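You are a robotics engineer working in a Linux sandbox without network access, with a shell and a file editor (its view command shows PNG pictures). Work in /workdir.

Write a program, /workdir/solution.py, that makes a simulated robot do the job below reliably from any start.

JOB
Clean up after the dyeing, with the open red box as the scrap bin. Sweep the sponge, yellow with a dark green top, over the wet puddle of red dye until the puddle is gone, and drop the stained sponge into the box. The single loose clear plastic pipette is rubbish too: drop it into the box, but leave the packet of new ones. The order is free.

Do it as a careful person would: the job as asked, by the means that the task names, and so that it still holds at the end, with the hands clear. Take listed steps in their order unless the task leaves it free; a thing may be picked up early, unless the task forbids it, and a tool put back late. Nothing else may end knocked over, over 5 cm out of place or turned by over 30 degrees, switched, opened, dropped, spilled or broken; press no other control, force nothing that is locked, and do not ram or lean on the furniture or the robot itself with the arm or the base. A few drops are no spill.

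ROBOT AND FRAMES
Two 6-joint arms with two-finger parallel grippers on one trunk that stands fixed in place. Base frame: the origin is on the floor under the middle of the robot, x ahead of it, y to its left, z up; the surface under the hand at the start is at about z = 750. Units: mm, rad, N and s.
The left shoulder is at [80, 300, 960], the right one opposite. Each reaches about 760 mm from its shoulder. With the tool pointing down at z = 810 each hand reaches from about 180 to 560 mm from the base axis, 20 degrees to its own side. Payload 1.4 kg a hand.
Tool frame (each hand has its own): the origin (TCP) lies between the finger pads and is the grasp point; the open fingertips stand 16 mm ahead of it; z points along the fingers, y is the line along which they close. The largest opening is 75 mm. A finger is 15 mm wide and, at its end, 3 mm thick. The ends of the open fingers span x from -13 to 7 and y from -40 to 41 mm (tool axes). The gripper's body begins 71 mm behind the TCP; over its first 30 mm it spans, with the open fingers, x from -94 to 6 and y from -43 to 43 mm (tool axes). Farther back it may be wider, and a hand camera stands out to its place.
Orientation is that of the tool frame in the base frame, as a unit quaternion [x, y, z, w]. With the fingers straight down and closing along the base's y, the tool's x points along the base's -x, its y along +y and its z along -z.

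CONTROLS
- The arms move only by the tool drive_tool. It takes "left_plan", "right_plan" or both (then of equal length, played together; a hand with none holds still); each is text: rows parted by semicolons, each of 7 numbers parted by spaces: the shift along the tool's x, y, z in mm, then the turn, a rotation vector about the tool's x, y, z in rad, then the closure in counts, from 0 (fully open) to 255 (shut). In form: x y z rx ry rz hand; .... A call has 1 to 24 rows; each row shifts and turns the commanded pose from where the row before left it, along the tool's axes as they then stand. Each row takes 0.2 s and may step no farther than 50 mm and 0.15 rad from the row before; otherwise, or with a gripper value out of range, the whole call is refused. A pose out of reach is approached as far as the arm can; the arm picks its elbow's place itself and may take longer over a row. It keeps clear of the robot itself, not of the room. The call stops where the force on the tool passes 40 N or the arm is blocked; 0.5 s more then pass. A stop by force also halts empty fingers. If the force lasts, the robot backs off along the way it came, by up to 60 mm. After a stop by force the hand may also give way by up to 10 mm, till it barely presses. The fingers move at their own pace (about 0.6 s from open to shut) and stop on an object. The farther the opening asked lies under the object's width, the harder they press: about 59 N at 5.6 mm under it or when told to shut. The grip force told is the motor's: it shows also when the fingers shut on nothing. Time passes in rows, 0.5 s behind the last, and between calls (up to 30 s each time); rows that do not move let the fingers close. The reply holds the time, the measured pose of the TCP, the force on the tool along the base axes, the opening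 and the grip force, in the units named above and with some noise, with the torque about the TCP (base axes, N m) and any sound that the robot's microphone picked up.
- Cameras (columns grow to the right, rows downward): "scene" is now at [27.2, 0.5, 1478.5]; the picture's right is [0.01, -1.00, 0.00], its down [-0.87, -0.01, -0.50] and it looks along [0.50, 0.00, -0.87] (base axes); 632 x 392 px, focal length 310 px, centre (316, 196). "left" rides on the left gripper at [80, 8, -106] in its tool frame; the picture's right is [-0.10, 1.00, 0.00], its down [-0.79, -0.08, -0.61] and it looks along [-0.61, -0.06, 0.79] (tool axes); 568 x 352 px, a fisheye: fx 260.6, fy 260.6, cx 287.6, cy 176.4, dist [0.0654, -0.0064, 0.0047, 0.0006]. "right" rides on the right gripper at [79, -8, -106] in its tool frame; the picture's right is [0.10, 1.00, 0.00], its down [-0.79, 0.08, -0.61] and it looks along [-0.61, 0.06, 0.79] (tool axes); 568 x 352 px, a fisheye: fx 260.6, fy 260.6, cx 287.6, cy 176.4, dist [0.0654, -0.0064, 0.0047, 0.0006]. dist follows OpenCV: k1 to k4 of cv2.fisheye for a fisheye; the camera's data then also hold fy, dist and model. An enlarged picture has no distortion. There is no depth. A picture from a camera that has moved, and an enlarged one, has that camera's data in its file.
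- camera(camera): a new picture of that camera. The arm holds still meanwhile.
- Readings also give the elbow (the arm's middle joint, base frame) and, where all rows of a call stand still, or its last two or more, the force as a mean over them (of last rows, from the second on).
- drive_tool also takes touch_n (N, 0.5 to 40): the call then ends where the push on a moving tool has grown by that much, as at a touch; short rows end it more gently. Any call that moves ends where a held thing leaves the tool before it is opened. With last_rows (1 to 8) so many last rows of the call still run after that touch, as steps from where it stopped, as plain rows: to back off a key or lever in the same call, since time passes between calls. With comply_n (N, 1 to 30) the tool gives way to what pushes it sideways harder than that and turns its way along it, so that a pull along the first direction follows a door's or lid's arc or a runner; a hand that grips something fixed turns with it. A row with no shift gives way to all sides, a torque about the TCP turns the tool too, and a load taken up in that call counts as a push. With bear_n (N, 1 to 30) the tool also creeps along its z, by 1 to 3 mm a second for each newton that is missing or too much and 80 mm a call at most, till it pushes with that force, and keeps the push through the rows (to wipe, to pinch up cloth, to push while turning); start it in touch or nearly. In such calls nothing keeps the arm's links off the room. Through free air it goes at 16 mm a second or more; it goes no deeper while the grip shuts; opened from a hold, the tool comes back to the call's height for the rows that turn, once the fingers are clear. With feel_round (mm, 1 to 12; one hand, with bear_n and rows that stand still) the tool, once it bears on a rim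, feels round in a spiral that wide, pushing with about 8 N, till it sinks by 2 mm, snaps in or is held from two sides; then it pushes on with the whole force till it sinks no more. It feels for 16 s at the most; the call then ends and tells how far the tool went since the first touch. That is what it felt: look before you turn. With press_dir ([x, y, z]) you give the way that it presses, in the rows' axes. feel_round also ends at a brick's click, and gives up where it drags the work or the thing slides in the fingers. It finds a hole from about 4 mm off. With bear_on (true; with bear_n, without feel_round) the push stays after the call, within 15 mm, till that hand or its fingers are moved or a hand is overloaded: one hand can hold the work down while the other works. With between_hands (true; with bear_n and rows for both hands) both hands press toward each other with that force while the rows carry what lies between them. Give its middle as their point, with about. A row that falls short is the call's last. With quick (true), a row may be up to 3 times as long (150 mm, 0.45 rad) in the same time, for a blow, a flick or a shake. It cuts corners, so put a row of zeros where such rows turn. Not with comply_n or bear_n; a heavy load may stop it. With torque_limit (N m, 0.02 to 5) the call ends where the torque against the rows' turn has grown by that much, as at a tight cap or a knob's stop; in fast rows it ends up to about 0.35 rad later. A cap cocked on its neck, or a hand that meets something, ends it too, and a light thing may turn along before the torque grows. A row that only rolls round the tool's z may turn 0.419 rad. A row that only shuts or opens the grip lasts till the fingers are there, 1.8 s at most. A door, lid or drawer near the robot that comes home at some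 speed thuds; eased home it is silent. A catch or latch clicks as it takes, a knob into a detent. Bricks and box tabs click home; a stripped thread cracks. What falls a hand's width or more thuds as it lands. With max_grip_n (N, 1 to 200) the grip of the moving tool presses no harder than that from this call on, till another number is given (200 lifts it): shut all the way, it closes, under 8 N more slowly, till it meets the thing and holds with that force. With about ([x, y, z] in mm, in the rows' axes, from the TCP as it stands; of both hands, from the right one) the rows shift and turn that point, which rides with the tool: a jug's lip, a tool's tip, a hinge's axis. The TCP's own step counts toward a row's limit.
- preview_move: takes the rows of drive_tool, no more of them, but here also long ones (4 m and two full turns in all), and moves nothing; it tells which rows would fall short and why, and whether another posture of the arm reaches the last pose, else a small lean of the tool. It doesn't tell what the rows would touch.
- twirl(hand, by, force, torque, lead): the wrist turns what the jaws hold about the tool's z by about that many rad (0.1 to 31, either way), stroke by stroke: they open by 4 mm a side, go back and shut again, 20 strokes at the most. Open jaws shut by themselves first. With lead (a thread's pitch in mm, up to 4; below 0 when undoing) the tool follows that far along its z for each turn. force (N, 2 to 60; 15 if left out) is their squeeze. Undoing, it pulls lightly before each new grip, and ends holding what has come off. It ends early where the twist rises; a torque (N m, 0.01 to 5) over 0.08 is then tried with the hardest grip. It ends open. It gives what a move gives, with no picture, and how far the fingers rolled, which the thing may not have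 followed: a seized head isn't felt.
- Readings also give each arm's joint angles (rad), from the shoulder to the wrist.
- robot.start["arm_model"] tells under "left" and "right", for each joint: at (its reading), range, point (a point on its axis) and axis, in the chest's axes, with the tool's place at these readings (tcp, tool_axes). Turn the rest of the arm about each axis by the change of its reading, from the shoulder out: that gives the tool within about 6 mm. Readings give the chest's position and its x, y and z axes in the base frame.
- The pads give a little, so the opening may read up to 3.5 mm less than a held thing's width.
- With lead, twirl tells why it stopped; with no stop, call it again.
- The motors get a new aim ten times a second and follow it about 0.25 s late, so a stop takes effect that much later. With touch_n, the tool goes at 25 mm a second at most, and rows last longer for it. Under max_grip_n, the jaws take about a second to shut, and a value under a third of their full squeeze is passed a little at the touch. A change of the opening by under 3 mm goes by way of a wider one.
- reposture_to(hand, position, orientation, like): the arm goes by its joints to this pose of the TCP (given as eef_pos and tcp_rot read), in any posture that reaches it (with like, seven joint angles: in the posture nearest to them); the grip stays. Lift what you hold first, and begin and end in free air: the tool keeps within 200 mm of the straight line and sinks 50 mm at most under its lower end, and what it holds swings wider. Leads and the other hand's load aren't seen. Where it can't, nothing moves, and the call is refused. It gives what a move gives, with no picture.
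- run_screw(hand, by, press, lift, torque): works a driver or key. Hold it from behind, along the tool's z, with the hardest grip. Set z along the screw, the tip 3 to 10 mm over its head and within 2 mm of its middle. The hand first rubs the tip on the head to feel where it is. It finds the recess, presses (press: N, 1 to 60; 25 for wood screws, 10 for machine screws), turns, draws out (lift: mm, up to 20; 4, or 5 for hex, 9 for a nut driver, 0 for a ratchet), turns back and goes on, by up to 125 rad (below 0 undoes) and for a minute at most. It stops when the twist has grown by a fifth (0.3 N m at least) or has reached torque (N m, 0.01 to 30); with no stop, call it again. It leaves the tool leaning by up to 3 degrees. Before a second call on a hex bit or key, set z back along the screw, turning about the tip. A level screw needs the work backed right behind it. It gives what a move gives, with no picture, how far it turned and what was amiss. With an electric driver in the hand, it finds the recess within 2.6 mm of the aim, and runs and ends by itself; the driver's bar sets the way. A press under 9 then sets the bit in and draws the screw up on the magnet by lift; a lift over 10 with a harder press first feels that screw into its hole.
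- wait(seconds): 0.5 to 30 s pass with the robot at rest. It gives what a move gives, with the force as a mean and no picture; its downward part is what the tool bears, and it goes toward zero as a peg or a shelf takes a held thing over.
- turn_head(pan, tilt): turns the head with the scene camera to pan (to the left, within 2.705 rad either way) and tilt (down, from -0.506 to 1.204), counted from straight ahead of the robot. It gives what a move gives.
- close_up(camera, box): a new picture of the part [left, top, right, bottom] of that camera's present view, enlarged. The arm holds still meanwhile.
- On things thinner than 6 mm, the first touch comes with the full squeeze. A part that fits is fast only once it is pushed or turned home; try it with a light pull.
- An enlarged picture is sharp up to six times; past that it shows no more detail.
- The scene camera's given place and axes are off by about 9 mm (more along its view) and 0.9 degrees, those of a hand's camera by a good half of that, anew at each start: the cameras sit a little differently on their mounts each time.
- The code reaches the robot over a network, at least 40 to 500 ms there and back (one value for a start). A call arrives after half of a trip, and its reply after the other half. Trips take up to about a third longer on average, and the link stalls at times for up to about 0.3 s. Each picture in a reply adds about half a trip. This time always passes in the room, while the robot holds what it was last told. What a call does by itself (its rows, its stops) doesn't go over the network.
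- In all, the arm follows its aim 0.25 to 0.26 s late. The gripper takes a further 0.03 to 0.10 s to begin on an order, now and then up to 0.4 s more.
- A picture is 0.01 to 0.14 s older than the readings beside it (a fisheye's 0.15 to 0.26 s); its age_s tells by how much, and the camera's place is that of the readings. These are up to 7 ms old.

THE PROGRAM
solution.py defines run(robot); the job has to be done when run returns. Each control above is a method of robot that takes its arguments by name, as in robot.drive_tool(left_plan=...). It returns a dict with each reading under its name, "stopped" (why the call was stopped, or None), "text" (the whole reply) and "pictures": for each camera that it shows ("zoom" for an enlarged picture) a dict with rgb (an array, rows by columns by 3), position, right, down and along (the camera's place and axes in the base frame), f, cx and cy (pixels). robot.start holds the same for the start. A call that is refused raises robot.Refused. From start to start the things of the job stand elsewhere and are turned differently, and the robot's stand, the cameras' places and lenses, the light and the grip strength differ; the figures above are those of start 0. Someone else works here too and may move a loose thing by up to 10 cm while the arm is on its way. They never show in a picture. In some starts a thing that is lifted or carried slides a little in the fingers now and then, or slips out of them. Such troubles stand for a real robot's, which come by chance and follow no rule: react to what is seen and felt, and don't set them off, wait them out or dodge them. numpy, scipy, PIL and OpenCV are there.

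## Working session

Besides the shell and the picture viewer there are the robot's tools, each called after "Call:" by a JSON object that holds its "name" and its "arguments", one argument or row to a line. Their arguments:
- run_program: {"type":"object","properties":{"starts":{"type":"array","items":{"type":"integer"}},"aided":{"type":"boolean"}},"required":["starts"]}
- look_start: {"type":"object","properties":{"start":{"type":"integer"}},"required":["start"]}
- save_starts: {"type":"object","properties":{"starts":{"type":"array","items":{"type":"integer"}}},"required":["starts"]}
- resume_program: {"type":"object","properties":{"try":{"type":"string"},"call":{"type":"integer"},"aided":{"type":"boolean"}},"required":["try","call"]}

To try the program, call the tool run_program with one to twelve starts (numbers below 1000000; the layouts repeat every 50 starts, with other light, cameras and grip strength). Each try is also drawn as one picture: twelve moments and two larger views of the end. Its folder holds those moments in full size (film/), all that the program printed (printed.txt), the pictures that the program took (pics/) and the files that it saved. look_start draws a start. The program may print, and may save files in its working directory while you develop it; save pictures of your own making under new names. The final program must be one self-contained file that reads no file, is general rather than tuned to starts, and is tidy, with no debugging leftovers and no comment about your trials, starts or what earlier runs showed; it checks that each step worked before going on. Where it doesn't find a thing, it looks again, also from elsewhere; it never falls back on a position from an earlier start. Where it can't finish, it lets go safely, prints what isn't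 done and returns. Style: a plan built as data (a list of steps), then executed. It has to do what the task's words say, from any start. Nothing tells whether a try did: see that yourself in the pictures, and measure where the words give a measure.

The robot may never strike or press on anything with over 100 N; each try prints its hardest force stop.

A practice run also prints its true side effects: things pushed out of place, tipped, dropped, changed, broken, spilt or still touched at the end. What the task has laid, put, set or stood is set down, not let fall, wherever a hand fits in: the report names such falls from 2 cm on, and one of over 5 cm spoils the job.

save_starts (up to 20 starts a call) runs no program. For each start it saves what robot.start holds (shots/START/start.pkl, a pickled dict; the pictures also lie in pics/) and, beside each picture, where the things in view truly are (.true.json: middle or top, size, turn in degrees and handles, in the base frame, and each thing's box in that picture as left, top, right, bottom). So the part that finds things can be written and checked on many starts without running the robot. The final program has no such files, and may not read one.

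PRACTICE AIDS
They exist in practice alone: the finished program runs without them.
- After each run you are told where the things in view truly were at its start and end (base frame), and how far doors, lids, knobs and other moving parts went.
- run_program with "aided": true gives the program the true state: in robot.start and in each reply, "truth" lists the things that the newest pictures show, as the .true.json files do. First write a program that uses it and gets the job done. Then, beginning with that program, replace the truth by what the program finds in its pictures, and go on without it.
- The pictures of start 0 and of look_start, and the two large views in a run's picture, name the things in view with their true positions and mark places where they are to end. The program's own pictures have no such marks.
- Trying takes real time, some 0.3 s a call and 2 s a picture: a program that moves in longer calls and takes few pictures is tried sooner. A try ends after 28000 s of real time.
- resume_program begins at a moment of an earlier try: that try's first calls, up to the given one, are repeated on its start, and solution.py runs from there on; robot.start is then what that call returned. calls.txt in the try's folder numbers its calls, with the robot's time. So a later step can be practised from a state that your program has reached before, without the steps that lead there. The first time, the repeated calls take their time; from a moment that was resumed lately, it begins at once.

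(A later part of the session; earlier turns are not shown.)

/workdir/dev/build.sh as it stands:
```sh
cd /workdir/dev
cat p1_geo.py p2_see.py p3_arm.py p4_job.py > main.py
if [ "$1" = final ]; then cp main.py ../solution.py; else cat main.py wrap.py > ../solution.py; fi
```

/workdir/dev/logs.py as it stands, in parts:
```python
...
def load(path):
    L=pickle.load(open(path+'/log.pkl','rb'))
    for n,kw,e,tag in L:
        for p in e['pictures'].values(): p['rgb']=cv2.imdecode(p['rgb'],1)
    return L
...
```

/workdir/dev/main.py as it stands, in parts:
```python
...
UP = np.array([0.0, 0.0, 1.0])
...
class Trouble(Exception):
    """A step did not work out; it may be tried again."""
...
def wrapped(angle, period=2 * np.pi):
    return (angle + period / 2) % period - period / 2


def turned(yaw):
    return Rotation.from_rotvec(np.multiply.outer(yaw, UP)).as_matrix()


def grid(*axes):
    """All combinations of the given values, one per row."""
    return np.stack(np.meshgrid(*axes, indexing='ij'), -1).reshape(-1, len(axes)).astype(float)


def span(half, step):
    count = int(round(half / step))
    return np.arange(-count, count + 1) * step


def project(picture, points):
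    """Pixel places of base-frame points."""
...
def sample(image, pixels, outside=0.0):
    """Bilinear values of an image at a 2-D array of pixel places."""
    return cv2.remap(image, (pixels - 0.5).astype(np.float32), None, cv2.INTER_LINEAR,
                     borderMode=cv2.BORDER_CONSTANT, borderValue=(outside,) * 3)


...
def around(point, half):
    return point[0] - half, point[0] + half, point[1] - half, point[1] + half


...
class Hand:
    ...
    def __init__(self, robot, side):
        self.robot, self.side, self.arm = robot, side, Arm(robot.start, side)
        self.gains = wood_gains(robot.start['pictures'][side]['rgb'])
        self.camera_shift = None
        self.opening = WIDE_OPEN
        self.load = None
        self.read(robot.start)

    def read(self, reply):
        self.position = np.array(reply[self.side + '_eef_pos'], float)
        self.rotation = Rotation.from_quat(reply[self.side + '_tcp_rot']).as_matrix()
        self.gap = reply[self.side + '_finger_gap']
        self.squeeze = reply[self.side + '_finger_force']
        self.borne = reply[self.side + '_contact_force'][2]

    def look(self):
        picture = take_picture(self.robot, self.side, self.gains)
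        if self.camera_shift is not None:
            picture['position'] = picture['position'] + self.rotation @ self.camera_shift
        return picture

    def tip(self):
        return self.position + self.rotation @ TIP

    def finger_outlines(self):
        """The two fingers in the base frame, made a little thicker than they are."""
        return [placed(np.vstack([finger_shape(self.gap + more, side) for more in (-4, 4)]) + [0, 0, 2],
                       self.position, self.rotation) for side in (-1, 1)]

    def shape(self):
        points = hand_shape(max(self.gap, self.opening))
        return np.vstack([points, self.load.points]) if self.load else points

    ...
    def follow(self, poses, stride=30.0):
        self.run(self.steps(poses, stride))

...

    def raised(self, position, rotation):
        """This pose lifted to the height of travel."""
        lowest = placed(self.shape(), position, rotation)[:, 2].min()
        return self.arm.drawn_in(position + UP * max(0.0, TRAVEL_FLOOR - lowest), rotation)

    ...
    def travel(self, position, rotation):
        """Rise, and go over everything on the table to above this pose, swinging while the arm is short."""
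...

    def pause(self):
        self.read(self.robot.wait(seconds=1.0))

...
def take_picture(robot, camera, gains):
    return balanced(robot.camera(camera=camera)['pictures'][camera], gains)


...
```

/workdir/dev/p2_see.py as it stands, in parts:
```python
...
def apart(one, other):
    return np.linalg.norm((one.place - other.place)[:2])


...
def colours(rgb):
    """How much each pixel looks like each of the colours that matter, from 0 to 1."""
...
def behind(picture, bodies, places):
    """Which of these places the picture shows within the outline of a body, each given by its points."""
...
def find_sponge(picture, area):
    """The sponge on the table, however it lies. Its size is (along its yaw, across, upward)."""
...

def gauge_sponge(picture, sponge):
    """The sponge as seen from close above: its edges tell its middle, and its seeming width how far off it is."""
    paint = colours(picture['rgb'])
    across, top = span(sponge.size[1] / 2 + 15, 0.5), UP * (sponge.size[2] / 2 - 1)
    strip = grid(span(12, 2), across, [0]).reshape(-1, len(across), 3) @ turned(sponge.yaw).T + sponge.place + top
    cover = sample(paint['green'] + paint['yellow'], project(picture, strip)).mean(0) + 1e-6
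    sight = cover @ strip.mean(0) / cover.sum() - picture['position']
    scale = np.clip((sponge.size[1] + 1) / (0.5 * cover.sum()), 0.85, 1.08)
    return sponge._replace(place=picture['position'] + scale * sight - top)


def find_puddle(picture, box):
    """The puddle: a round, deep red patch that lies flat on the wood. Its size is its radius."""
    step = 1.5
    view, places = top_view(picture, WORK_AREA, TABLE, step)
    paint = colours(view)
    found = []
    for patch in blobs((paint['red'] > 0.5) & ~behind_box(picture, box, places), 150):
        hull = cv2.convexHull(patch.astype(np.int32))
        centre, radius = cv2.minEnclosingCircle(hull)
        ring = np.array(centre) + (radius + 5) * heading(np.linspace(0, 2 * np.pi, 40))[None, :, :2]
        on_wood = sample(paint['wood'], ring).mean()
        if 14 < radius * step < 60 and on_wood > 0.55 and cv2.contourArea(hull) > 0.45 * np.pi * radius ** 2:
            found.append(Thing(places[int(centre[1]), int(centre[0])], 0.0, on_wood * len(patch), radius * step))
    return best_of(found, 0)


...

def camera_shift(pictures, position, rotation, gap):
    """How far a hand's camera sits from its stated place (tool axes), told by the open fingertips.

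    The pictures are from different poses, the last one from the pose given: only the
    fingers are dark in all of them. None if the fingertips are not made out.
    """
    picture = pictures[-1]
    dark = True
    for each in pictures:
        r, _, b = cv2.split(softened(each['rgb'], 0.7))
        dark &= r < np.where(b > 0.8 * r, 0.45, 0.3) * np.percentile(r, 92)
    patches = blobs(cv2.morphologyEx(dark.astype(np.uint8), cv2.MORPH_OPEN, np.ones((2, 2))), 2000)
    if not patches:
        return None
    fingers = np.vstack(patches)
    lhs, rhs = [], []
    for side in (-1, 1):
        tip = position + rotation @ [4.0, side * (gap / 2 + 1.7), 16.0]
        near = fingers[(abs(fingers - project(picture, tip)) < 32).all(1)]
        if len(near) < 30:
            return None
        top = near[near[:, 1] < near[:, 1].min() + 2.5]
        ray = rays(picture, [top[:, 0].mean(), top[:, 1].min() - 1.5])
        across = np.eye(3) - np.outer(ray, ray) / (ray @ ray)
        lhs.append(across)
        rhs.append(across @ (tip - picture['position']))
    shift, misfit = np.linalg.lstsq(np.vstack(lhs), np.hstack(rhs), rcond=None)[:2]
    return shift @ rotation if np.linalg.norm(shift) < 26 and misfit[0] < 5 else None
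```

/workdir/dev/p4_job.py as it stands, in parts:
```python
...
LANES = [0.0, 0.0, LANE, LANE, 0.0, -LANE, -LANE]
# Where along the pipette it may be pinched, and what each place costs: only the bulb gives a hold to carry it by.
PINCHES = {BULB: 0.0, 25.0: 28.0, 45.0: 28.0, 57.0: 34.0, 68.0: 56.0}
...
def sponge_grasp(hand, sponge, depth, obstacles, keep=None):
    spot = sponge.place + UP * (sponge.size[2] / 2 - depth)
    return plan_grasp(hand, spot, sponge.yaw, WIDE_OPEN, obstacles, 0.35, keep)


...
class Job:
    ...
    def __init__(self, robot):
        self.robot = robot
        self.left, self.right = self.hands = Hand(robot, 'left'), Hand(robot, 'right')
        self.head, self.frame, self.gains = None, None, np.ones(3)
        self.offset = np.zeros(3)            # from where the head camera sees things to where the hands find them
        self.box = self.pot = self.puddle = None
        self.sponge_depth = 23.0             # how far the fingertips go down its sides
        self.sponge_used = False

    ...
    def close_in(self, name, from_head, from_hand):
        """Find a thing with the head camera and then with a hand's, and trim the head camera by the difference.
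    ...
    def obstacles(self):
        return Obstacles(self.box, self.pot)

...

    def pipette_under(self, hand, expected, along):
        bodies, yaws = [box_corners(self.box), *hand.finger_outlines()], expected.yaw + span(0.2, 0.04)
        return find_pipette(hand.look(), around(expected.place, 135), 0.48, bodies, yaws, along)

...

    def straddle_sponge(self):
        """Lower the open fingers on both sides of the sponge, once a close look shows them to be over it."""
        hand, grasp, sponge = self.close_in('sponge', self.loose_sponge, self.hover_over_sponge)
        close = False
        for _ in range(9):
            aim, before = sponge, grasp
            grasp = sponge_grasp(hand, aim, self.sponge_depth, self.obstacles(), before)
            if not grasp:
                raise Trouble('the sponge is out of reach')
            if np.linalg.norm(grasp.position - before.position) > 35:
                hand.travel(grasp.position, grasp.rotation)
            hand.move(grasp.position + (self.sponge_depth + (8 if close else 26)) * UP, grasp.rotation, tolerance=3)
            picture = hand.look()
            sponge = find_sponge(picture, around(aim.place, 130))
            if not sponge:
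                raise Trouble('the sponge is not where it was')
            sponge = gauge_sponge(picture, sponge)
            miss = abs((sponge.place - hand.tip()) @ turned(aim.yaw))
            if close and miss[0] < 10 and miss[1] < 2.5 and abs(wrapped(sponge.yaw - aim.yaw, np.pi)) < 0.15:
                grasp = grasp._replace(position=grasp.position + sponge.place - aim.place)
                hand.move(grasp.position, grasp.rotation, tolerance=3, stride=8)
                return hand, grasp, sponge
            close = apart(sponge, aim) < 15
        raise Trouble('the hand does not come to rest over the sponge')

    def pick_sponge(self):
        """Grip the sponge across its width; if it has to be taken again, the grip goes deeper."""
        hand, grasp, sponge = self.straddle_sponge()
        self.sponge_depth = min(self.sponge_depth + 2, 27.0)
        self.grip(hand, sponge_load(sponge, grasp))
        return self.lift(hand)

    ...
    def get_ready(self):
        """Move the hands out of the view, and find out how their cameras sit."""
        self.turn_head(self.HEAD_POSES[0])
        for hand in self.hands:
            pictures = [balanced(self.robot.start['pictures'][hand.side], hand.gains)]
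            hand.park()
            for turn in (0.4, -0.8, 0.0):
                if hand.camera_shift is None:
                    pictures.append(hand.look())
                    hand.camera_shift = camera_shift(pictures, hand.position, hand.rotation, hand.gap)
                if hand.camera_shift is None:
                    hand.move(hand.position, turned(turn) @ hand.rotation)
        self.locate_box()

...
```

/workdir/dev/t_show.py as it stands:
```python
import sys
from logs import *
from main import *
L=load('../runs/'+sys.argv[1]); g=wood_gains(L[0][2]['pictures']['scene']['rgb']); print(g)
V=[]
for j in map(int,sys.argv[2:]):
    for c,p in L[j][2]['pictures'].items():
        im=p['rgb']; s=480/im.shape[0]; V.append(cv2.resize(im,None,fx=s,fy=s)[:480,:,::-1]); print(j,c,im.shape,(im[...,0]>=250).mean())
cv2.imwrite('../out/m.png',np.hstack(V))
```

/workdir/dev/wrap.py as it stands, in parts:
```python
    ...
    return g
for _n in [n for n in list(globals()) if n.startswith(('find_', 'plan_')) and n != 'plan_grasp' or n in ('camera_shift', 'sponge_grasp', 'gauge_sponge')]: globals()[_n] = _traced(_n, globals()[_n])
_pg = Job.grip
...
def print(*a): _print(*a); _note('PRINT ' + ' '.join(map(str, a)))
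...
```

```bash
cd /workdir/dev && python - <<'E'
s=open('p2_see.py').read()
old=s[s.index("def gauge_sponge"):s.index("def find_puddle")]
new='''def gauge_sponge(picture, sponge, fingers):
    """The sponge as seen from close above: its edges tell its middle, and its seeming width how far off it is."""
    paint = colours(picture['rgb'])
    across, top = span(sponge.size[1] / 2 + 15, 0.5), UP * (sponge.size[2] / 2 - 1)
    strip = grid(span(12, 2), across, [0]).reshape(-1, len(across), 3) @ turned(sponge.yaw).T + sponge.place + top
    seen = ~behind(picture, fingers, strip)
    cover = (seen * sample(paint['green'] + paint['yellow'], project(picture, strip))).mean(0) + 1e-6
    sight = cover @ strip.mean(0) / cover.sum() - picture['position']
    scale = np.clip((sponge.size[1] + 1) / (0.5 * cover.sum()), 0.85, 1.08)
    return sponge._replace(place=picture['position'] + scale * sight - top)


'''
s=s.replace(old,new)
s=s.replace('''def camera_shift(pictures, position, rotation, gap):
    """How far a hand's camera sits from its stated place (tool axes), told by the open fingertips.
''','''def camera_mount(pictures, position, rotation, gap):
    """Where a hand's camera truly sits (tool axes), told by the open fingertips.
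''')
s=s.replace('''    return shift @ rotation if np.linalg.norm(shift) < 26 and misfit[0] < 5 else None''','''    if np.linalg.norm(shift) > 26 or misfit[0] > 5:
        return None
    return (picture['position'] + shift - position) @ rotation''')
open('p2_see.py','w').write(s)

s=open('p3_arm.py').read()
s=s.replace("        self.camera_shift = None\n","        self.mount = None                    # the camera's place in tool axes\n")
s=s.replace('''        picture = take_picture(self.robot, self.side, self.gains)
        if self.camera_shift is not None:
            picture['position'] = picture['position'] + self.rotation @ self.camera_shift
''','''        self.pause(0.5)
        picture = take_picture(self.robot, self.side, self.gains)
        if self.mount is not None:
            picture['position'] = self.position + self.rotation @ self.mount
''')
s=s.replace('''    def pause(self):
        self.read(self.robot.wait(seconds=1.0))''','''    def pause(self, seconds=1.0):
        self.read(self.robot.wait(seconds=seconds))''')
s=s.replace('''    def raised(self, position, rotation):''','''    def sink_to(self, position, rotation):
        """Come to this pose straight from above, so that the joints' friction bends the arm alike each time."""
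        above = np.r_[position[:2], max(self.position[2], position[2] + 17)]
        self.follow([(above, rotation), (position, rotation)], stride=9)

    def raised(self, position, rotation):''')
open('p3_arm.py','w').write(s)

s=open('p4_job.py').read()
s=s.replace('''                if hand.camera_shift is None:
                    pictures.append(hand.look())
                    hand.camera_shift = camera_shift(pictures, hand.position, hand.rotation, hand.gap)
                if hand.camera_shift is None:''','''                if hand.mount is None:
                    pictures.append(hand.look())
                    hand.mount = camera_mount(pictures, hand.position, hand.rotation, hand.gap)
                if hand.mount is None:''')
s=s.replace("self.sponge_depth = 23.0  ","self.sponge_depth = 25.0  ").replace("min(self.sponge_depth + 2, 27.0)","28.0")
s=s.replace('''# Where along the pipette it may be pinched''','''# The stages of going down to the sponge: the fingertips' height over it, and how far they may be off to the side.
STAGES = [(30.0, 15.0), (10.0, 2.5), (-7.0, 3.5)]
# Where along the pipette it may be pinched''')
old=s[s.index("    def straddle_sponge(self):"):s.index("    def pick_sponge(self):")]
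new='''    def straddle_sponge(self):
        """Lower the open fingers on both sides of the sponge, looking at each stage whether they are over it."""
        hand, grasp, sponge = self.close_in('sponge', self.loose_sponge, self.hover_over_sponge)
        stage = 0
        for _ in range(12):
            aim, before = sponge, grasp
            grasp = sponge_grasp(hand, aim, self.sponge_depth, self.obstacles(), before)
            if not grasp:
                raise Trouble('the sponge is out of reach')
            if np.linalg.norm(grasp.position - before.position) > 35:
                hand.travel(grasp.position, grasp.rotation)
            height, tolerance = STAGES[stage]
            hand.sink_to(grasp.position + (self.sponge_depth + height) * UP, grasp.rotation)
            sponge = self.sponge_under(hand, aim)
            miss = abs((sponge.place - hand.tip()) @ turned(aim.yaw))
            if apart(sponge, aim) > 20 or abs(wrapped(sponge.yaw - aim.yaw, np.pi)) > 0.17:
                stage = 0
            elif miss[0] < 12 and miss[1] < tolerance:
                stage += 1
            if stage == len(STAGES):
                hand.sink_to(grasp.position, grasp.rotation)
                return hand, grasp, aim
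        raise Trouble('the hand does not come to rest over the sponge')

'''
s=s.replace(old,new)
s=s.replace('''    def pipette_under(self, hand, expected, along):''','''    def sponge_under(self, hand, expected):
        picture = hand.look()
        sponge = find_sponge(picture, around(expected.place, 130))
        if not sponge:
            raise Trouble('the sponge is not where it was')
        return gauge_sponge(picture, sponge, hand.finger_outlines())

    def pipette_under(self, hand, expected, along):''')
open('p4_job.py','w').write(s)
s=open('wrap.py').read()
s=s.replace("'camera_shift'","'camera_mount'"); open('wrap.py','w').write(s)
E
sh build.sh; grep -n camera_shift main.py; python t_show.py 032_start172 30 36 40 53; cp ../out/m.png ../out/a.png; python t_show.py 032_start172 69 71 72 77;  python - <<'E'
import cv2,numpy as np
a,b=cv2.imread('../out/a.png'),cv2.imread('../out/m.png'); w=max(a.shape[1],b.shape[1])
cv2.imwrite('../out/m.png',cv2.resize(np.vstack([np.pad(x,((0,0),(0,w-x.shape[1]),(0,0))) for x in (a,b)]),None,fx=0.7,fy=0.7))
E
```

```text
[1.         1.09463415 1.16931507]
30 left (352, 568, 3) 0.0
36 zoom (392, 632, 3) 0.0009001227073107724
40 left (352, 568, 3) 0.00041013124199743917
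53 left (352, 568, 3) 0.00016005121638924455
[1.         1.09463415 1.16931507]
69 zoom (392, 632, 3) 0.0021635236373030225
71 zoom (392, 632, 3) 0.002183705760785327
72 zoom (392, 632, 3) 0.000734629294755877
77 zoom (392, 632, 3) 0.0012472552312064065
```

View /workdir/out/m.png

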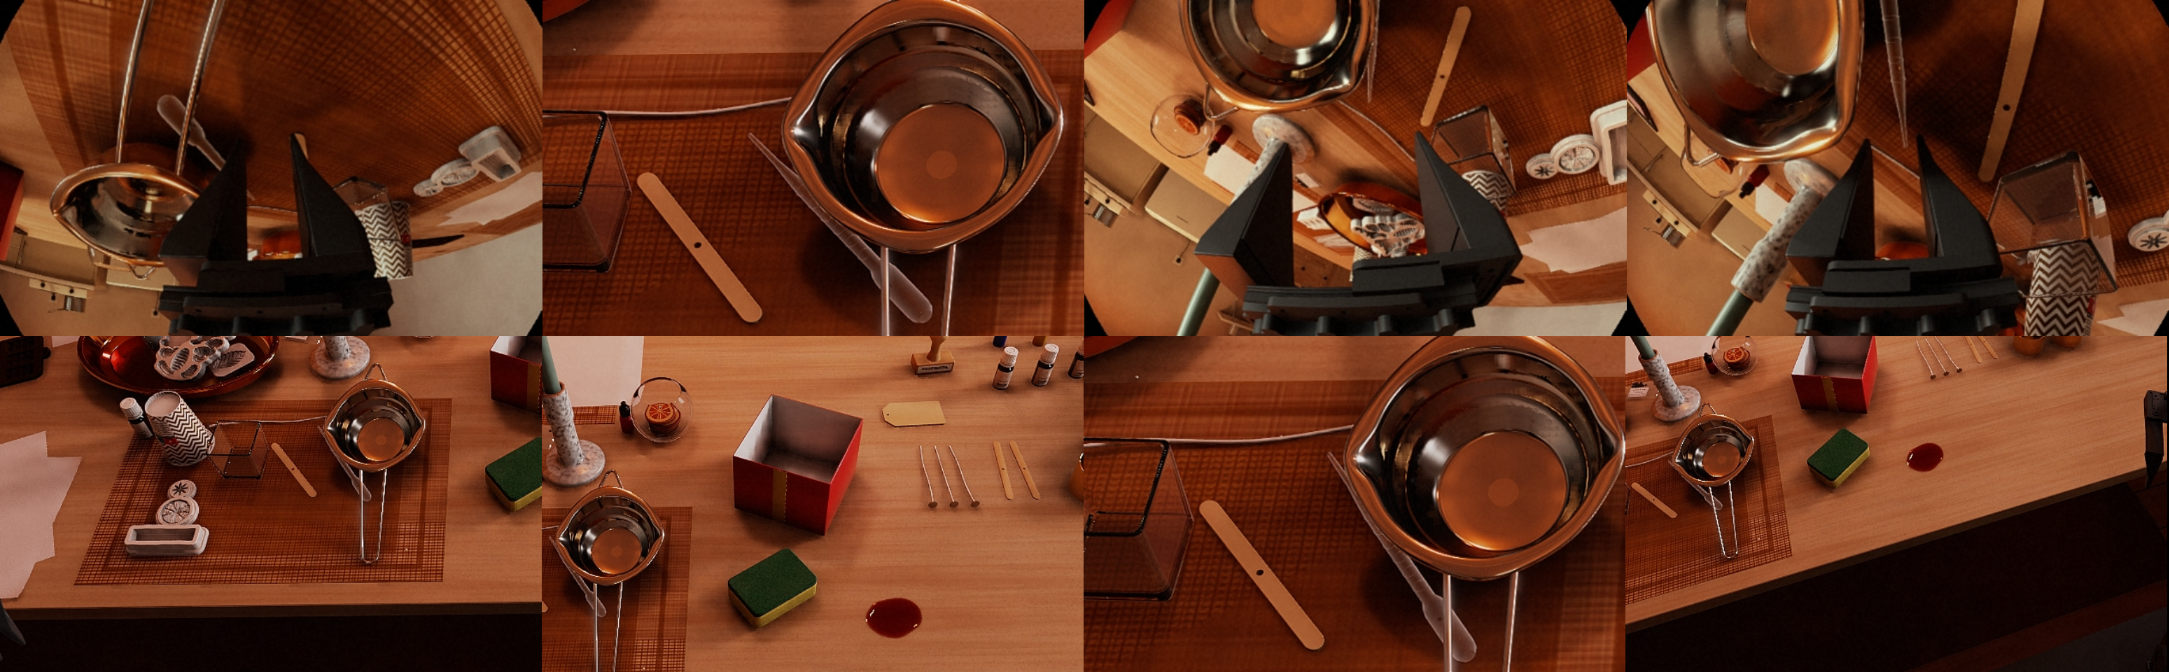

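```bash
cd /workdir/dev && cat > t_mov.py <<'E'
import glob,pickle,numpy as np
n=0
for run in sorted(glob.glob('../runs/0*_start*')):
    try: L=pickle.load(open(run+'/log.pkl','rb'))
    except Exception: continue
    if len(L[0][2]['pictures'])<3: continue
    n+=1; last={}; touched=set()
    for i,(nm,kw,e,tag) in enumerate(L):
        for t in e.get('truth',[]):
            k=t['name']
            if k in ('pipette','sponge','gift box'):
                v=np.array(t['centre']); o=last.get(k); last[k]=v
                if o is not None and np.linalg.norm((v-o)[:2])>15 and abs(v[2]-o[2])<3 and v[2]<{'pipette':760,'sponge':768,'gift box':800}[k] and (k=='gift box' or k not in touched):
                    print(run[8:],i,k,(v-o).astype(int)[:2],'%.0f'%np.linalg.norm(v-o),t.get('turn',t.get('turned')),tag.split('/')[-1]); touched.add(k)
                if o is not None and v[2]-o[2]>5: touched.add(k)
print(n,t)
E
python t_mov.py | cut -c1-200
```

```text
008_start0 80 gift box [34 19] 39 None rub
008_start0 81 gift box [23 12] 26 None rub
012_start10 18 pipette [ 11 -28] 30 None pick_pipette
012_start13 20 pipette [  7 -27] 28 None pick_pipette
012_start9 20 pipette [  8 -41] 42 None pick_pipette
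013_start9 24 pipette [-16  13] 21 None pick_pipette
015_start9 28 pipette [-15   5] 16 None pick_pipette
016_start13 37 pipette [-14  24] 28 None pick_pipette
018_start10 26 pipette [-7 24] 25 None pick_pipette
020_start100 17 pipette [  1 -29] 29 None straddle_pipette
020_start119 26 pipette [  4 -29] 29 None hover
024_start114 17 pipette [ 15 -23] 27 None straddle_pipette
024_start133 17 pipette [  5 -29] 29 None straddle_pipette
025_start105 79 gift box [88  9] 88 None rub
025_start127 127 gift box [65 22] 69 None rub
025_start130 123 gift box [36 22] 42 None rub
026_start123 131 gift box [-4 15] 16 None rub
026_start130 108 gift box [26 -9] 28 None rub
026_start130 110 gift box [ 17 -14] 22 None rub
027_start123 25 pipette [ 15 -23] 27 None straddle_pipette
028_start152 17 pipette [ 16 -26] 31 None straddle_pipette
028_start159 18 pipette [ 17 -26] 31 None straddle_pipette
028_start163 25 pipette [ 17 -24] 29 None straddle_pipette
028_start165 17 pipette [ 13 -27] 30 None straddle_pipette
028_start166 18 pipette [ 15 -26] 30 None straddle_pipette
029_start169 46 gift box [29  7] 30 None drop_in_box
029_start170 17 pipette [ 16 -34] 38 None straddle_pipette
030_start154 18 pipette [  1 -29] 29 None straddle_pipette
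030_start164 26 pipette [ 17 -23] 29 None straddle_pipette
030_start173 18 pipette [ 15 -23] 27 None straddle_pipette
032_start167 19 pipette [  6 -29] 30 None straddle_pipette
032_start172 28 pipette [ 15 -44] 46 None straddle_pipette
032_start184 18 pipette [  2 -29] 29 None straddle_pipette
116 {'name': 'wooden wick holder', 'centre': [600.0, 235.0, 752.0], 'size': [116.0, 10.0, 2.0], 'yaw': 38.0, 'tilt': 0, 'foot_top_z': [751.0, 753.0]}
```

```bash
cd /workdir; ls dev; wc -l dev/p*.py; ls runs | tail -15
```

```text
build.sh
cmp.pkl
colors.py
drift.pkl
ds.py
ev.py
exp1.py
exp2.py
exp3.py
kin.py
lib0.py
logs.py
main.py
mk_sp.py
mont.py
old_see.py
out
p1_geo.py
p2_see.bak30
p2_see.py
p3_arm.py
p4_job.bak30
p4_job.py
resume.txt
sp.pkl
t1.py
t2.py
t3.py
t_arm.py
t_cmp.py
t_drift.py
t_drift2.py
t_drop.py
t_gain.py
t_gain2.py
t_gain3.py
t_gain4.py
t_gain5.py
t_grip.py
t_left.py
t_mov.py
t_pip.py
t_pip0.py
t_pip1.py
t_plan.py
t_pot.py
t_rub.py
t_see.py
t_show.py
t_sp.py
t_sp2.py
t_sp3.py
t_sp4.py
t_sp5.py
t_sp6.py
t_sp7.py
t_sp8.py
t_st.py
t_st0.py
t_tip.py
t_v.py
t_wipe.py
tipset.py
tr.py
wrap.py
yp.py
  105 dev/p1_geo.py
  363 dev/p2_see.py
  308 dev/p3_arm.py
  601 dev/p4_job.py
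 1377 total
030_start169
030_start172
030_start173
030_start179
031_start167
032_start114
032_start117
032_start13
032_start160
032_start167
032_start172
032_start177
032_start180
032_start183
032_start184
```

```bash
cd /workdir; cat dev/p1_geo.py dev/p2_see.py
```

```text
"""Clean up after the dyeing: bin the loose pipette, wipe up the dye, bin the sponge.

The head camera finds things, the hand cameras guide each grasp, and every step is
checked by sight or by the fingers before the next one begins. Units: mm, rad, N.
"""
from collections import namedtuple

import cv2
import numpy as np
from scipy.spatial import cKDTree
from scipy.spatial.transform import Rotation

TABLE = 750.0
UP = np.array([0.0, 0.0, 1.0])
BOX_HALF, BOX_HEIGHT = 65.5, 97.0
RIM = TABLE + BOX_HEIGHT
SPONGE_SIZE, SPONGE_GREEN = np.array([90.0, 60.0, 32.0]), 8.0
PIPETTE_HALF, PIPETTE_RADIUS = 79.0, 6.3
BULB = -58.0                                 # the bulb's place along the pipette, from its middle
WORK_AREA = (250.0, 900.0, -480.0, 470.0)    # x and y limits of what the hands can work on


class Trouble(Exception):
    """A step did not work out; it may be tried again."""


# ---------------------------------------------------------------- geometry

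def heading(yaw):
    yaw = np.asarray(yaw, float)
    return np.stack([np.cos(yaw), np.sin(yaw), 0 * yaw], -1)


def wrapped(angle, period=2 * np.pi):
    return (angle + period / 2) % period - period / 2


def turned(yaw):
    return Rotation.from_rotvec(np.multiply.outer(yaw, UP)).as_matrix()


def grid(*axes):
    """All combinations of the given values, one per row."""
    return np.stack(np.meshgrid(*axes, indexing='ij'), -1).reshape(-1, len(axes)).astype(float)


def span(half, step):
    count = int(round(half / step))
    return np.arange(-count, count + 1) * step


def project(picture, points):
    """Pixel places of base-frame points."""
    d = np.asarray(points, float) - picture['position']
    x, y, z = d @ picture['right'], d @ picture['down'], d @ picture['along']
    if picture.get('model') == 'fisheye':
        r = np.hypot(x, y) + 1e-9
        t = np.arctan2(r, z)
        scale = t * np.polyval(np.r_[picture['dist'][::-1], 1.0], t * t) / r
    else:
        scale = 1 / np.maximum(z, 1e-3)
    return np.stack([picture['cx'] + picture['f'] * x * scale, picture['cy'] + picture['f'] * y * scale], -1)


def rays(picture, pixels):
    """Base-frame directions in which these pixels look."""
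    xy = (np.asarray(pixels, float) - [picture['cx'], picture['cy']]) / picture['f']
    if picture.get('model') == 'fisheye':
        r = np.linalg.norm(xy, axis=-1, keepdims=True) + 1e-9
        t = r
        for _ in range(8):
            t = r / np.polyval(np.r_[picture['dist'][::-1], 1.0], t * t)
        xy = xy * np.tan(np.minimum(t, 1.5)) / r
    return xy[..., :1] * picture['right'] + xy[..., 1:] * picture['down'] + picture['along']


def on_level(picture, pixels, z):
    """Where these pixels meet the level plane at height z."""
    d = rays(picture, pixels)
    return picture['position'] + d * (z - picture['position'][2]) / np.minimum(d[..., 2:], -1e-3)


def sample(image, pixels, outside=0.0):
    """Bilinear values of an image at a 2-D array of pixel places."""
    return cv2.remap(image, (pixels - 0.5).astype(np.float32), None, cv2.INTER_LINEAR,
                     borderMode=cv2.BORDER_CONSTANT, borderValue=(outside,) * 3)


def top_view(picture, area, z, step):
    """The picture laid onto a level plane (rows along x, columns along y), and each cell's place."""
    xs, ys = np.arange(area[0], area[1], step), np.arange(area[2], area[3], step)
    places = grid(xs, ys, [z]).reshape(len(xs), len(ys), 3)
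    return sample(picture['rgb'], project(picture, places)), places


def around(point, half):
    return point[0] - half, point[0] + half, point[1] - half, point[1] + half


def within(point, area):
    return area[0] <= point[0] <= area[1] and area[2] <= point[1] <= area[3]


def ramp(value, low, high):
    return np.clip((value - low) / (high - low), 0, 1).astype(np.float32)


# ---------------------------------------------------------------- seeing

Thing = namedtuple('Thing', 'place yaw score size', defaults=(None,))
WOOD = np.array([1.0, 0.66, 0.44])           # the table's colour once a picture is balanced
STEEP_WOOD = np.array([1.0, 0.63, 0.40])     # the same from the head, which sees less of its sheen


def apart(one, other):
    return np.linalg.norm((one.place - other.place)[:2])


def wood_gains(rgb, due=WOOD):
    """Channel gains that take out a camera's colour cast, judged by the table's wood."""
    pixels = rgb[(rgb[..., 0] > 110) & (rgb[..., 0] < 245)] + 1.0
    tones, wood = pixels / pixels[:, :1], due
    for spread in (0.6, 0.4, 0.25, 0.2):
        alike = tones[(abs(np.log(tones / wood)) < spread * np.array([1, 1, 1.7])).all(1)]
        if len(alike) > 500:
            wood = np.median(alike, 0)
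    return due / wood


def colours(rgb):
    """How much each pixel looks like each of the colours that matter, from 0 to 1."""
    r, g, b = cv2.split(cv2.GaussianBlur(rgb, (0, 0), 0.7) + 1.0)
    tint, lit = b / g - g / r, ramp(r, 25, 40)
    sponge = ramp(tint, -0.12, -0.21)
    scourer = np.maximum(ramp(g / r, 0.72, 0.88) * ramp(r, 150, 115), ramp(g / r, 0.98, 1.1))
    return {
        'red': ramp(g / r, 0.24, 0.17) * lit,
        'lining': np.maximum(ramp(tint, 0.08, 0.15) * ramp(g / r, 0.28, 0.38), ramp(b / r, 0.6, 0.7)),
        'green': sponge * scourer * ramp(b / g, 0.88, 0.76) * ramp(g, 8, 14),
        'yellow': sponge * (1 - scourer) * ramp(g / r, 0.34, 0.40) * lit,
        'wood': ramp(g / r, 0.44, 0.50) * ramp(abs(tint - 0.02), 0.15, 0.11) * ramp(r, 70, 90),
        'hand': ramp(r - b, 32, 22) * ramp(r, 105, 85) * ramp(g - b, 14, 9) * ramp(g / r, 0.35, 0.5),
    }


def blobs(mask, least):
    """The pixel places of each connected patch of a mask, the largest first."""
    _, labels, stats, _ = cv2.connectedComponentsWithStats(mask.astype(np.uint8))
    order = [i for i in np.argsort(-stats[:, 4]) if i and stats[i, 4] >= least]
    return [np.argwhere(labels == i)[:, ::-1] + 0.5 for i in order]


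def softened(image, sigma=1.2):
    return cv2.GaussianBlur(image, (0, 0), sigma)


def cuboid_skin(size, step):
    """Points spread over the faces of an upright cuboid, with their outward normals."""
    ticks = [(np.arange(n) + 0.5) / n * s - s / 2 for s in size for n in [int(np.ceil(s / step))]]
    points, normals = [], []
    for axis, sign in grid([0, 1, 2], [-1, 1]).astype(int):
        face = grid(*[[sign * size[axis] / 2] if a == axis else ticks[a] for a in range(3)])
        points.append(face)
        normals.append(np.tile(np.eye(3)[axis] * sign, (len(face), 1)))
    return np.vstack(points), np.vstack(normals)


def stood(points, poses, z):
    """The points of a thing for each of its poses (x, y, yaw) at height z."""
    return points @ turned(poses[:, 2]).transpose(0, 2, 1) + np.c_[poses[:, :2], np.full(len(poses), z)][:, None]


def best_pose(scores, guess, reach, shift, yaws):
    """The (x, y, yaw) within reach of the guess that scores best, and its score; searched from coarse to fine."""
    poses, turn = np.r_[guess[:2], 0.0] + grid(span(reach, shift), span(reach, shift), yaws), yaws[1] - yaws[0]
    for _ in range(6):
        score = np.hstack([scores(part) for part in np.array_split(poses, len(poses) // 5000 + 1)])
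        best, shift, turn = poses[np.argmax(score)], shift / 2, turn / 2
        poses = best + grid(span(2 * shift, shift), span(2 * shift, shift), span(2 * turn, turn))
    return best, float(score.max())


def fit_cuboid(picture, skin, paints, guess, period, reach):
    """Place and yaw at which a painted cuboid matches the picture best.

    paints is a list of (which skin points, map of their colour).
    """
    points, normals = skin

    def scores(poses):
        world, outward = stood(points, poses, guess[2]), stood(normals, poses * [0, 0, 1], 0)
        sight = picture['position'] - world
        weight = np.maximum((outward * sight).sum(-1), 0) / np.linalg.norm(sight, axis=-1) ** 3
        pixels = project(picture, world)
        match = sum((sample(paint, pixels[:, which], 0.5) * weight[:, which]).sum(1) for which, paint in paints)
        return match / weight.sum(1)

    pose, score = best_pose(scores, guess, reach, reach / 3, np.arange(0, period, np.pi / 12))
    return Thing(np.r_[pose[:2], guess[2]], pose[2], score)


def best_of(things, least):
    return max((thing for thing in things if thing.score > least), key=lambda thing: thing.score, default=None)


def find_box(picture):
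    """The open box: red walls with a gold ribbon, under an opening that shows the pale lining."""
    paint = colours(picture['rgb'])
    hidden = 0.5 * paint['hand']
    inside = np.maximum.reduce([paint['lining'] * (1 - hidden), 0.7 * paint['green'], 0.6 * paint['yellow'], hidden])
    walls = np.maximum.reduce([paint['red'], 0.7 * paint['yellow'], hidden])
    skin = cuboid_skin([2 * BOX_HALF, 2 * BOX_HALF, BOX_HEIGHT], 10)
    opening = skin[1][:, 2] > 0
    paints = [(opening, softened(inside)), (~opening, softened(walls))]
    found = []
    for patch in blobs(cv2.dilate(paint['red'], np.ones((5, 5))) > 0.5, 300)[:6]:
        guess = on_level(picture, patch, TABLE + BOX_HEIGHT / 2).mean(0) + [45, 0, 0]
        if within(guess, (330, 930, -450, 200)):
            found.append(fit_cuboid(picture, skin, paints, guess, np.pi / 2, 75))
    return best_of(found, 0.6)


def box_corners(box, margin=3.0):
    half = BOX_HALF + margin
    return grid([-half, half], [-half, half], [-BOX_HEIGHT / 2, BOX_HEIGHT / 2]) @ turned(box.yaw).T + box.place


def pot_shape():
    """Points on the pot's rim, on each rod of its handle, and on all the rest. It leans on the handle, along -x."""
    ring = heading(np.radians(np.arange(0, 360, 6)))
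    rim = ring * (61 + 6 * np.exp(-(ring[:, :1] / 0.22) ** 2))
    rods = [np.linspace([-61, 15.5 * side, -4], [-174, 10 * side, -4], 24) for side in (-1, 1, -0.5, 0, 0.5)]
    bowl = [ring * radius - UP * np.interp(radius, [32, 40, 46, 52, 61], [52, 40, 26, 12, 0])
            for radius in (4, 12, 20, 28, 36, 42, 46, 50, 55)]
    hook = np.linspace([61, 0, 0], [86, 0, -4], 5)
    lean = Rotation.from_rotvec([0, -0.3, 0])
    return [lean.apply(part) + UP * 62 for part in (rim, *rods[:2], np.vstack([*rods[2:], *bowl, hook]))]


def pot_parts(pot):
    return [part @ turned(pot.yaw).T + pot.place for part in pot_shape()]


def pot_outlines(pot):
    """The pot's rim and each rod of its handle, made a little wider."""
    wider = 2.5 * heading(np.arange(6) * np.pi / 3)
    return [(part[:, None] + wider).reshape(-1, 3) for part in pot_parts(pot)[:3]]


def find_pot(picture, area):
    """The melting pot, by edges that run along its rim and handle. Its place is on the table, under the bowl."""
    level, eye = TABLE + 50, np.asarray(picture['position'])
    view, _ = top_view(picture, area, level, 1.0)
    slopes = np.gradient(softened(np.log(view[..., 1] + 12), 1.2))
    across = 2 * np.arctan2(slopes[1], slopes[0])
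    edges = softened(np.dstack([np.cos(across), np.sin(across)]) * ramp(np.hypot(*slopes), 0.02, 0.1)[..., None], 2.0)
    rim, *rods, _ = (part[::2] for part in pot_shape())
    points = np.vstack([rim, *rods])
    normals = np.r_[np.linspace(0, 2 * np.pi, len(rim), endpoint=False), np.full(len(points) - len(rim), np.pi / 2)]

    def scores(poses):
        world = stood(points, poses, TABLE)
        flat = eye + (world - eye) * (level - eye[2]) / (world[..., 2:] - eye[2])
        edge = sample(edges, (flat[..., :2] - [area[0], area[2]])[..., ::-1] + 0.5)
        match = (edge * heading(2 * (normals + poses[:, 2:]))[..., :2]).sum(-1)
        return 0.65 * match[:, :len(rim)].mean(1) + 0.35 * match[:, len(rim):].mean(1)

    middle, reach = np.reshape(area, (2, 2)).mean(1), (area[1] - area[0]) / 2 - 50
    pose, score = best_pose(scores, middle, reach, 5.0, np.radians(np.arange(0, 360, 5)))
    return best_of([Thing(np.r_[pose[:2], TABLE], pose[2], score)], 0.42)


def behind(picture, bodies, places):
    """Which of these places the picture shows within the outline of a body, each given by its points."""
    mask = np.zeros(picture['rgb'].shape[:2], np.float32)
    for points in bodies:
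        pixels = np.clip(project(picture, points), -20000, 20000)
        cv2.fillConvexPoly(mask, cv2.convexHull(pixels.astype(np.int32)), 1.0)
    return sample(mask, project(picture, places)) > 0.5


def behind_box(picture, box, places):
    return behind(picture, [box_corners(box)], places)


def find_sponge(picture, area):
    """The sponge on the table, however it lies. Its size is (along its yaw, across, upward)."""
    paint = colours(picture['rgb'])
    green, yellow = (softened(np.maximum(paint[name], 0.3 * paint['hand'])) for name in ('green', 'yellow'))
    lies = [((0, 1, 2), 2, 1), ((0, 1, 2), 2, -1), ((0, 2, 1), 1, 1), ((1, 2, 0), 1, 1)]
    found = []
    for patch in blobs(green + yellow > 0.7, 150)[:8]:
        places = on_level(picture, patch, TABLE + 20)
        middle = np.median(places, 0)
        if not within(middle, area) or np.ptp(places, axis=0).max() < 45:
            continue
        for order, axis, sign in lies:
            size = SPONGE_SIZE[list(order)]
            skin = cuboid_skin(size, 6)
            scourer = sign * skin[0][:, axis] > SPONGE_SIZE[2] / 2 - SPONGE_GREEN
            fit = fit_cuboid(picture, skin, [(scourer, green), (~scourer, yellow)],
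                             np.r_[middle[:2], TABLE + size[2] / 2], np.pi if axis == 2 else 2 * np.pi, 30)
            found.append(fit._replace(size=size))
            if fit.score > 0.78:
                return found[-1]
    return best_of(found, 0.58)


def gauge_sponge(picture, sponge, fingers):
    """The sponge as seen from close above: its edges tell its middle, and its seeming width how far off it is."""
    paint = colours(picture['rgb'])
    across, top = span(sponge.size[1] / 2 + 15, 0.5), UP * (sponge.size[2] / 2 - 1)
    strip = grid(span(12, 2), across, [0]).reshape(-1, len(across), 3) @ turned(sponge.yaw).T + sponge.place + top
    seen = ~behind(picture, fingers, strip)
    cover = (seen * sample(paint['green'] + paint['yellow'], project(picture, strip))).mean(0) + 1e-6
    sight = cover @ strip.mean(0) / cover.sum() - picture['position']
    scale = np.clip((sponge.size[1] + 1) / (0.5 * cover.sum()), 0.85, 1.08)
    return sponge._replace(place=picture['position'] + scale * sight - top)


def find_puddle(picture, box):
    """The puddle: a round, deep red patch that lies flat on the wood. Its size is its radius."""
    step = 1.5
    view, places = top_view(picture, WORK_AREA, TABLE, step)
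    paint = colours(view)
    found = []
    for patch in blobs((paint['red'] > 0.5) & ~behind_box(picture, box, places), 150):
        hull = cv2.convexHull(patch.astype(np.int32))
        centre, radius = cv2.minEnclosingCircle(hull)
        ring = np.array(centre) + (radius + 5) * heading(np.linspace(0, 2 * np.pi, 40))[None, :, :2]
        on_wood = sample(paint['wood'], ring).mean()
        if 14 < radius * step < 60 and on_wood > 0.55 and cv2.contourArea(hull) > 0.45 * np.pi * radius ** 2:
            found.append(Thing(places[int(centre[1]), int(centre[0])], 0.0, on_wood * len(patch), radius * step))
    return best_of(found, 0)


# What is left after wiping: the place of the largest drop, if any, and the film of dye, at its reddest and as a map.
Stain = namedtuple('Stain', 'drop strength map')


def find_stain(picture, puddle, box):
    """What is redder than clean wood at the puddle's place and around it. None if the place is hidden."""
    view, places = top_view(picture, around(puddle.place, puddle.size + 55), TABLE, 0.5)
    view = softened(view, 2)
    r, g, b = cv2.split(view + 6.0)
    table = colours(view)['wood'] + ramp(g / r, 0.5, 0.44) * ramp(r, 40, 60) > 0.5
    table = cv2.morphologyEx(table.astype(np.uint8), cv2.MORPH_CLOSE, np.ones((15, 15))) > 0
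    table &= ~behind(picture, [box_corners(box, 12)], places)
    beyond = np.linalg.norm((places - puddle.place)[..., :2], axis=-1) - puddle.size
    spot, surround = beyond < 0, table & (beyond > 15)
    if table[spot].mean() < 0.6 or surround.sum() < 8000:
        return None
    tone = np.log(r / g)
    ground = np.maximum(cv2.morphologyEx(tone, cv2.MORPH_OPEN, np.ones((41, 41))), np.median(tone[surround]))
    drops = blobs((tone > ground + 0.22) & table & (beyond < 50), 4)
    drop = places[tuple(drops[0].mean(0)[::-1].astype(int))] if drops else None
    film = np.where(g < 0.3 * r, 0.3, np.log(r * b / (g * g)))
    film = softened(np.where(table, film - np.median(film[surround]), 0).astype(np.float32), 12)
    return Stain(drop, float(film[spot].max()), film[beyond < 25])


def haze_map(picture, area, bodies):
    """Narrow strips with more blue than wood and bamboo have: clear plastic adds it to what lies under it.

    Gives this haze in 1 mm cells, and which cells are seen and not behind one of the bodies.
    """
    view, places = top_view(picture, area, TABLE + PIPETTE_RADIUS, 0.5)
    r, g, b = cv2.split(view + 4.0)
    seen = ((view.max(-1) > 0) & ~behind(picture, bodies, places))[::2, ::2]
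    haze = softened(b - 0.82 * g * np.sqrt(g / r), 1.4)[::2, ::2]
    disc = cv2.getStructuringElement(cv2.MORPH_ELLIPSE, (21, 21))
    ground = cv2.erode(np.where(seen, softened(haze, 1.0), 255), disc)
    ground = softened(cv2.dilate(np.where(seen, ground, -255), disc).clip(-30), 1.0)
    return np.clip(haze - ground, -3, 18) * seen, np.float32(seen)


def pipette_pattern(step, focus):
    """Cells over a pipette near one place along it, as (along, across) from its middle, and the haze due in each."""
    along = span(88, step)
    cells = np.stack(np.meshgrid(along[abs(along - focus) < 110], span(10, step)), -1)
    half = np.interp(cells[..., 0], [-81, -78, -73, -43, -35, 28, 50, 77, 81],
                     [-1.5, 4, 6.5, 6.5, 3.8, 3.8, 2.7, 1.2, -1.5])
    depth = half - abs(cells[..., 1])
    return cells, ramp(depth, -1.3 * step, 1.3 * step) * (1 + 0.7 * ramp(depth, 3.5, 1))


def map_patches(image, poses, cells):
    """What a map of 1 mm cells holds at these cells around each pose (row, column, yaw)."""
    places = cells.reshape(-1, 2) @ turned(poses[:, 2])[:, :2, :2].transpose(0, 2, 1) + poses[:, None, :2]
    return sample(image, places.reshape(-1, cells.shape[1], 2)[..., ::-1] + 0.5).reshape(-1, *cells.shape[:2])


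def likeness(patches, seen, pattern, axis):
    """Correlation of the seen part of each patch with the pattern, apart from their means along these axes."""
    count = seen.sum(axis, keepdims=True) + 1e-3
    patches, pattern = (each - (each * seen).sum(axis, keepdims=True) / count for each in (patches, pattern))
    power = ((seen * patches ** 2).sum((1, 2)) + 100) * ((0.3 + 0.7 * seen) * pattern ** 2).sum((1, 2))
    return (seen * patches * pattern).sum((1, 2)) / np.sqrt(power)


def pipette_candidates(haze, yaws, focus):
    """Poses (row, column, yaw) in a haze map at which a pipette's outline fits roughly."""
    cells, pattern = pipette_pattern(2, focus)
    haze, reach = softened(haze), span(np.hypot(*haze.shape) / 2, 2)
    everywhere = np.stack(np.meshgrid(reach, reach), -1)
    grain = np.float32(everywhere.sum(-1) % 4 / 4)
    found = []
    for yaw in yaws:
        middle = np.r_[np.array(haze.shape) / 2, yaw]
        fit = cv2.matchTemplate(map_patches(haze, middle[None], everywhere)[0] + grain, pattern, cv2.TM_CCOEFF_NORMED)
        _, score, _, (column, row) = cv2.minMaxLoc(fit)
        found.append((score, middle + turned(yaw) @ [*(everywhere[row, column] - cells[0, 0]), 0]))
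    distinct = []
    for _, pose in sorted(found, key=lambda match: -match[0]):
        if all(np.linalg.norm((pose - other)[:2]) > 60 or abs(wrapped(pose[2] - other[2])) > 0.2 for other in distinct):
            distinct.append(pose)
    return distinct[:8]


def find_pipette(picture, area, least, bodies, yaws=span(np.pi, 0.043), focus=0.0):
    """The loose pipette; its yaw points from the bulb to the tip.

    It has to fit as a whole, and also in what sets it apart from any straight line.
    """
    haze, seen = haze_map(picture, area, bodies)
    cells, pattern = pipette_pattern(1, focus)
    found = []
    for best in pipette_candidates(haze, yaws, focus):
        for reach, slide, shift, turn in ((60, 4, 1.2, 0.02), (9, 3, 1, 0.015), (2.4, 0.8, 0.3, 0.005)):
            poses = best + grid(span(reach, slide), span(2 * shift, shift), span(2 * turn, turn)) @ turned(best[2]).T
            patches = map_patches(haze, poses, cells), map_patches(seen, poses, cells)
            fits = np.array([likeness(*patches, pattern, axis) for axis in ((-2, -1), -1)])
            pick = np.argmax(fits.sum(0))
            best = poses[pick]
        found.append(Thing(np.r_[best[:2] + [area[0], area[2]], TABLE + PIPETTE_RADIUS], best[2], fits[:, pick].min()))
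    return best_of(found, least)


def camera_mount(pictures, position, rotation, gap):
    """Where a hand's camera truly sits (tool axes), told by the open fingertips.

    The pictures are from different poses, the last one from the pose given: only the
    fingers are dark in all of them. None if the fingertips are not made out.
    """
    picture = pictures[-1]
    dark = True
    for each in pictures:
        r, _, b = cv2.split(softened(each['rgb'], 0.7))
        dark &= r < np.where(b > 0.8 * r, 0.45, 0.3) * np.percentile(r, 92)
    patches = blobs(cv2.morphologyEx(dark.astype(np.uint8), cv2.MORPH_OPEN, np.ones((2, 2))), 2000)
    if not patches:
        return None
    fingers = np.vstack(patches)
    lhs, rhs = [], []
    for side in (-1, 1):
        tip = position + rotation @ [4.0, side * (gap / 2 + 1.7), 16.0]
        near = fingers[(abs(fingers - project(picture, tip)) < 32).all(1)]
        if len(near) < 30:
            return None
        top = near[near[:, 1] < near[:, 1].min() + 2.5]
        ray = rays(picture, [top[:, 0].mean(), top[:, 1].min() - 1.5])
        across = np.eye(3) - np.outer(ray, ray) / (ray @ ray)
        lhs.append(across)
        rhs.append(across @ (tip - picture['position']))
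    shift, misfit = np.linalg.lstsq(np.vstack(lhs), np.hstack(rhs), rcond=None)[:2]
    if np.linalg.norm(shift) > 26 or misfit[0] > 5:
        return None
    return (picture['position'] + shift - position) @ rotation
```

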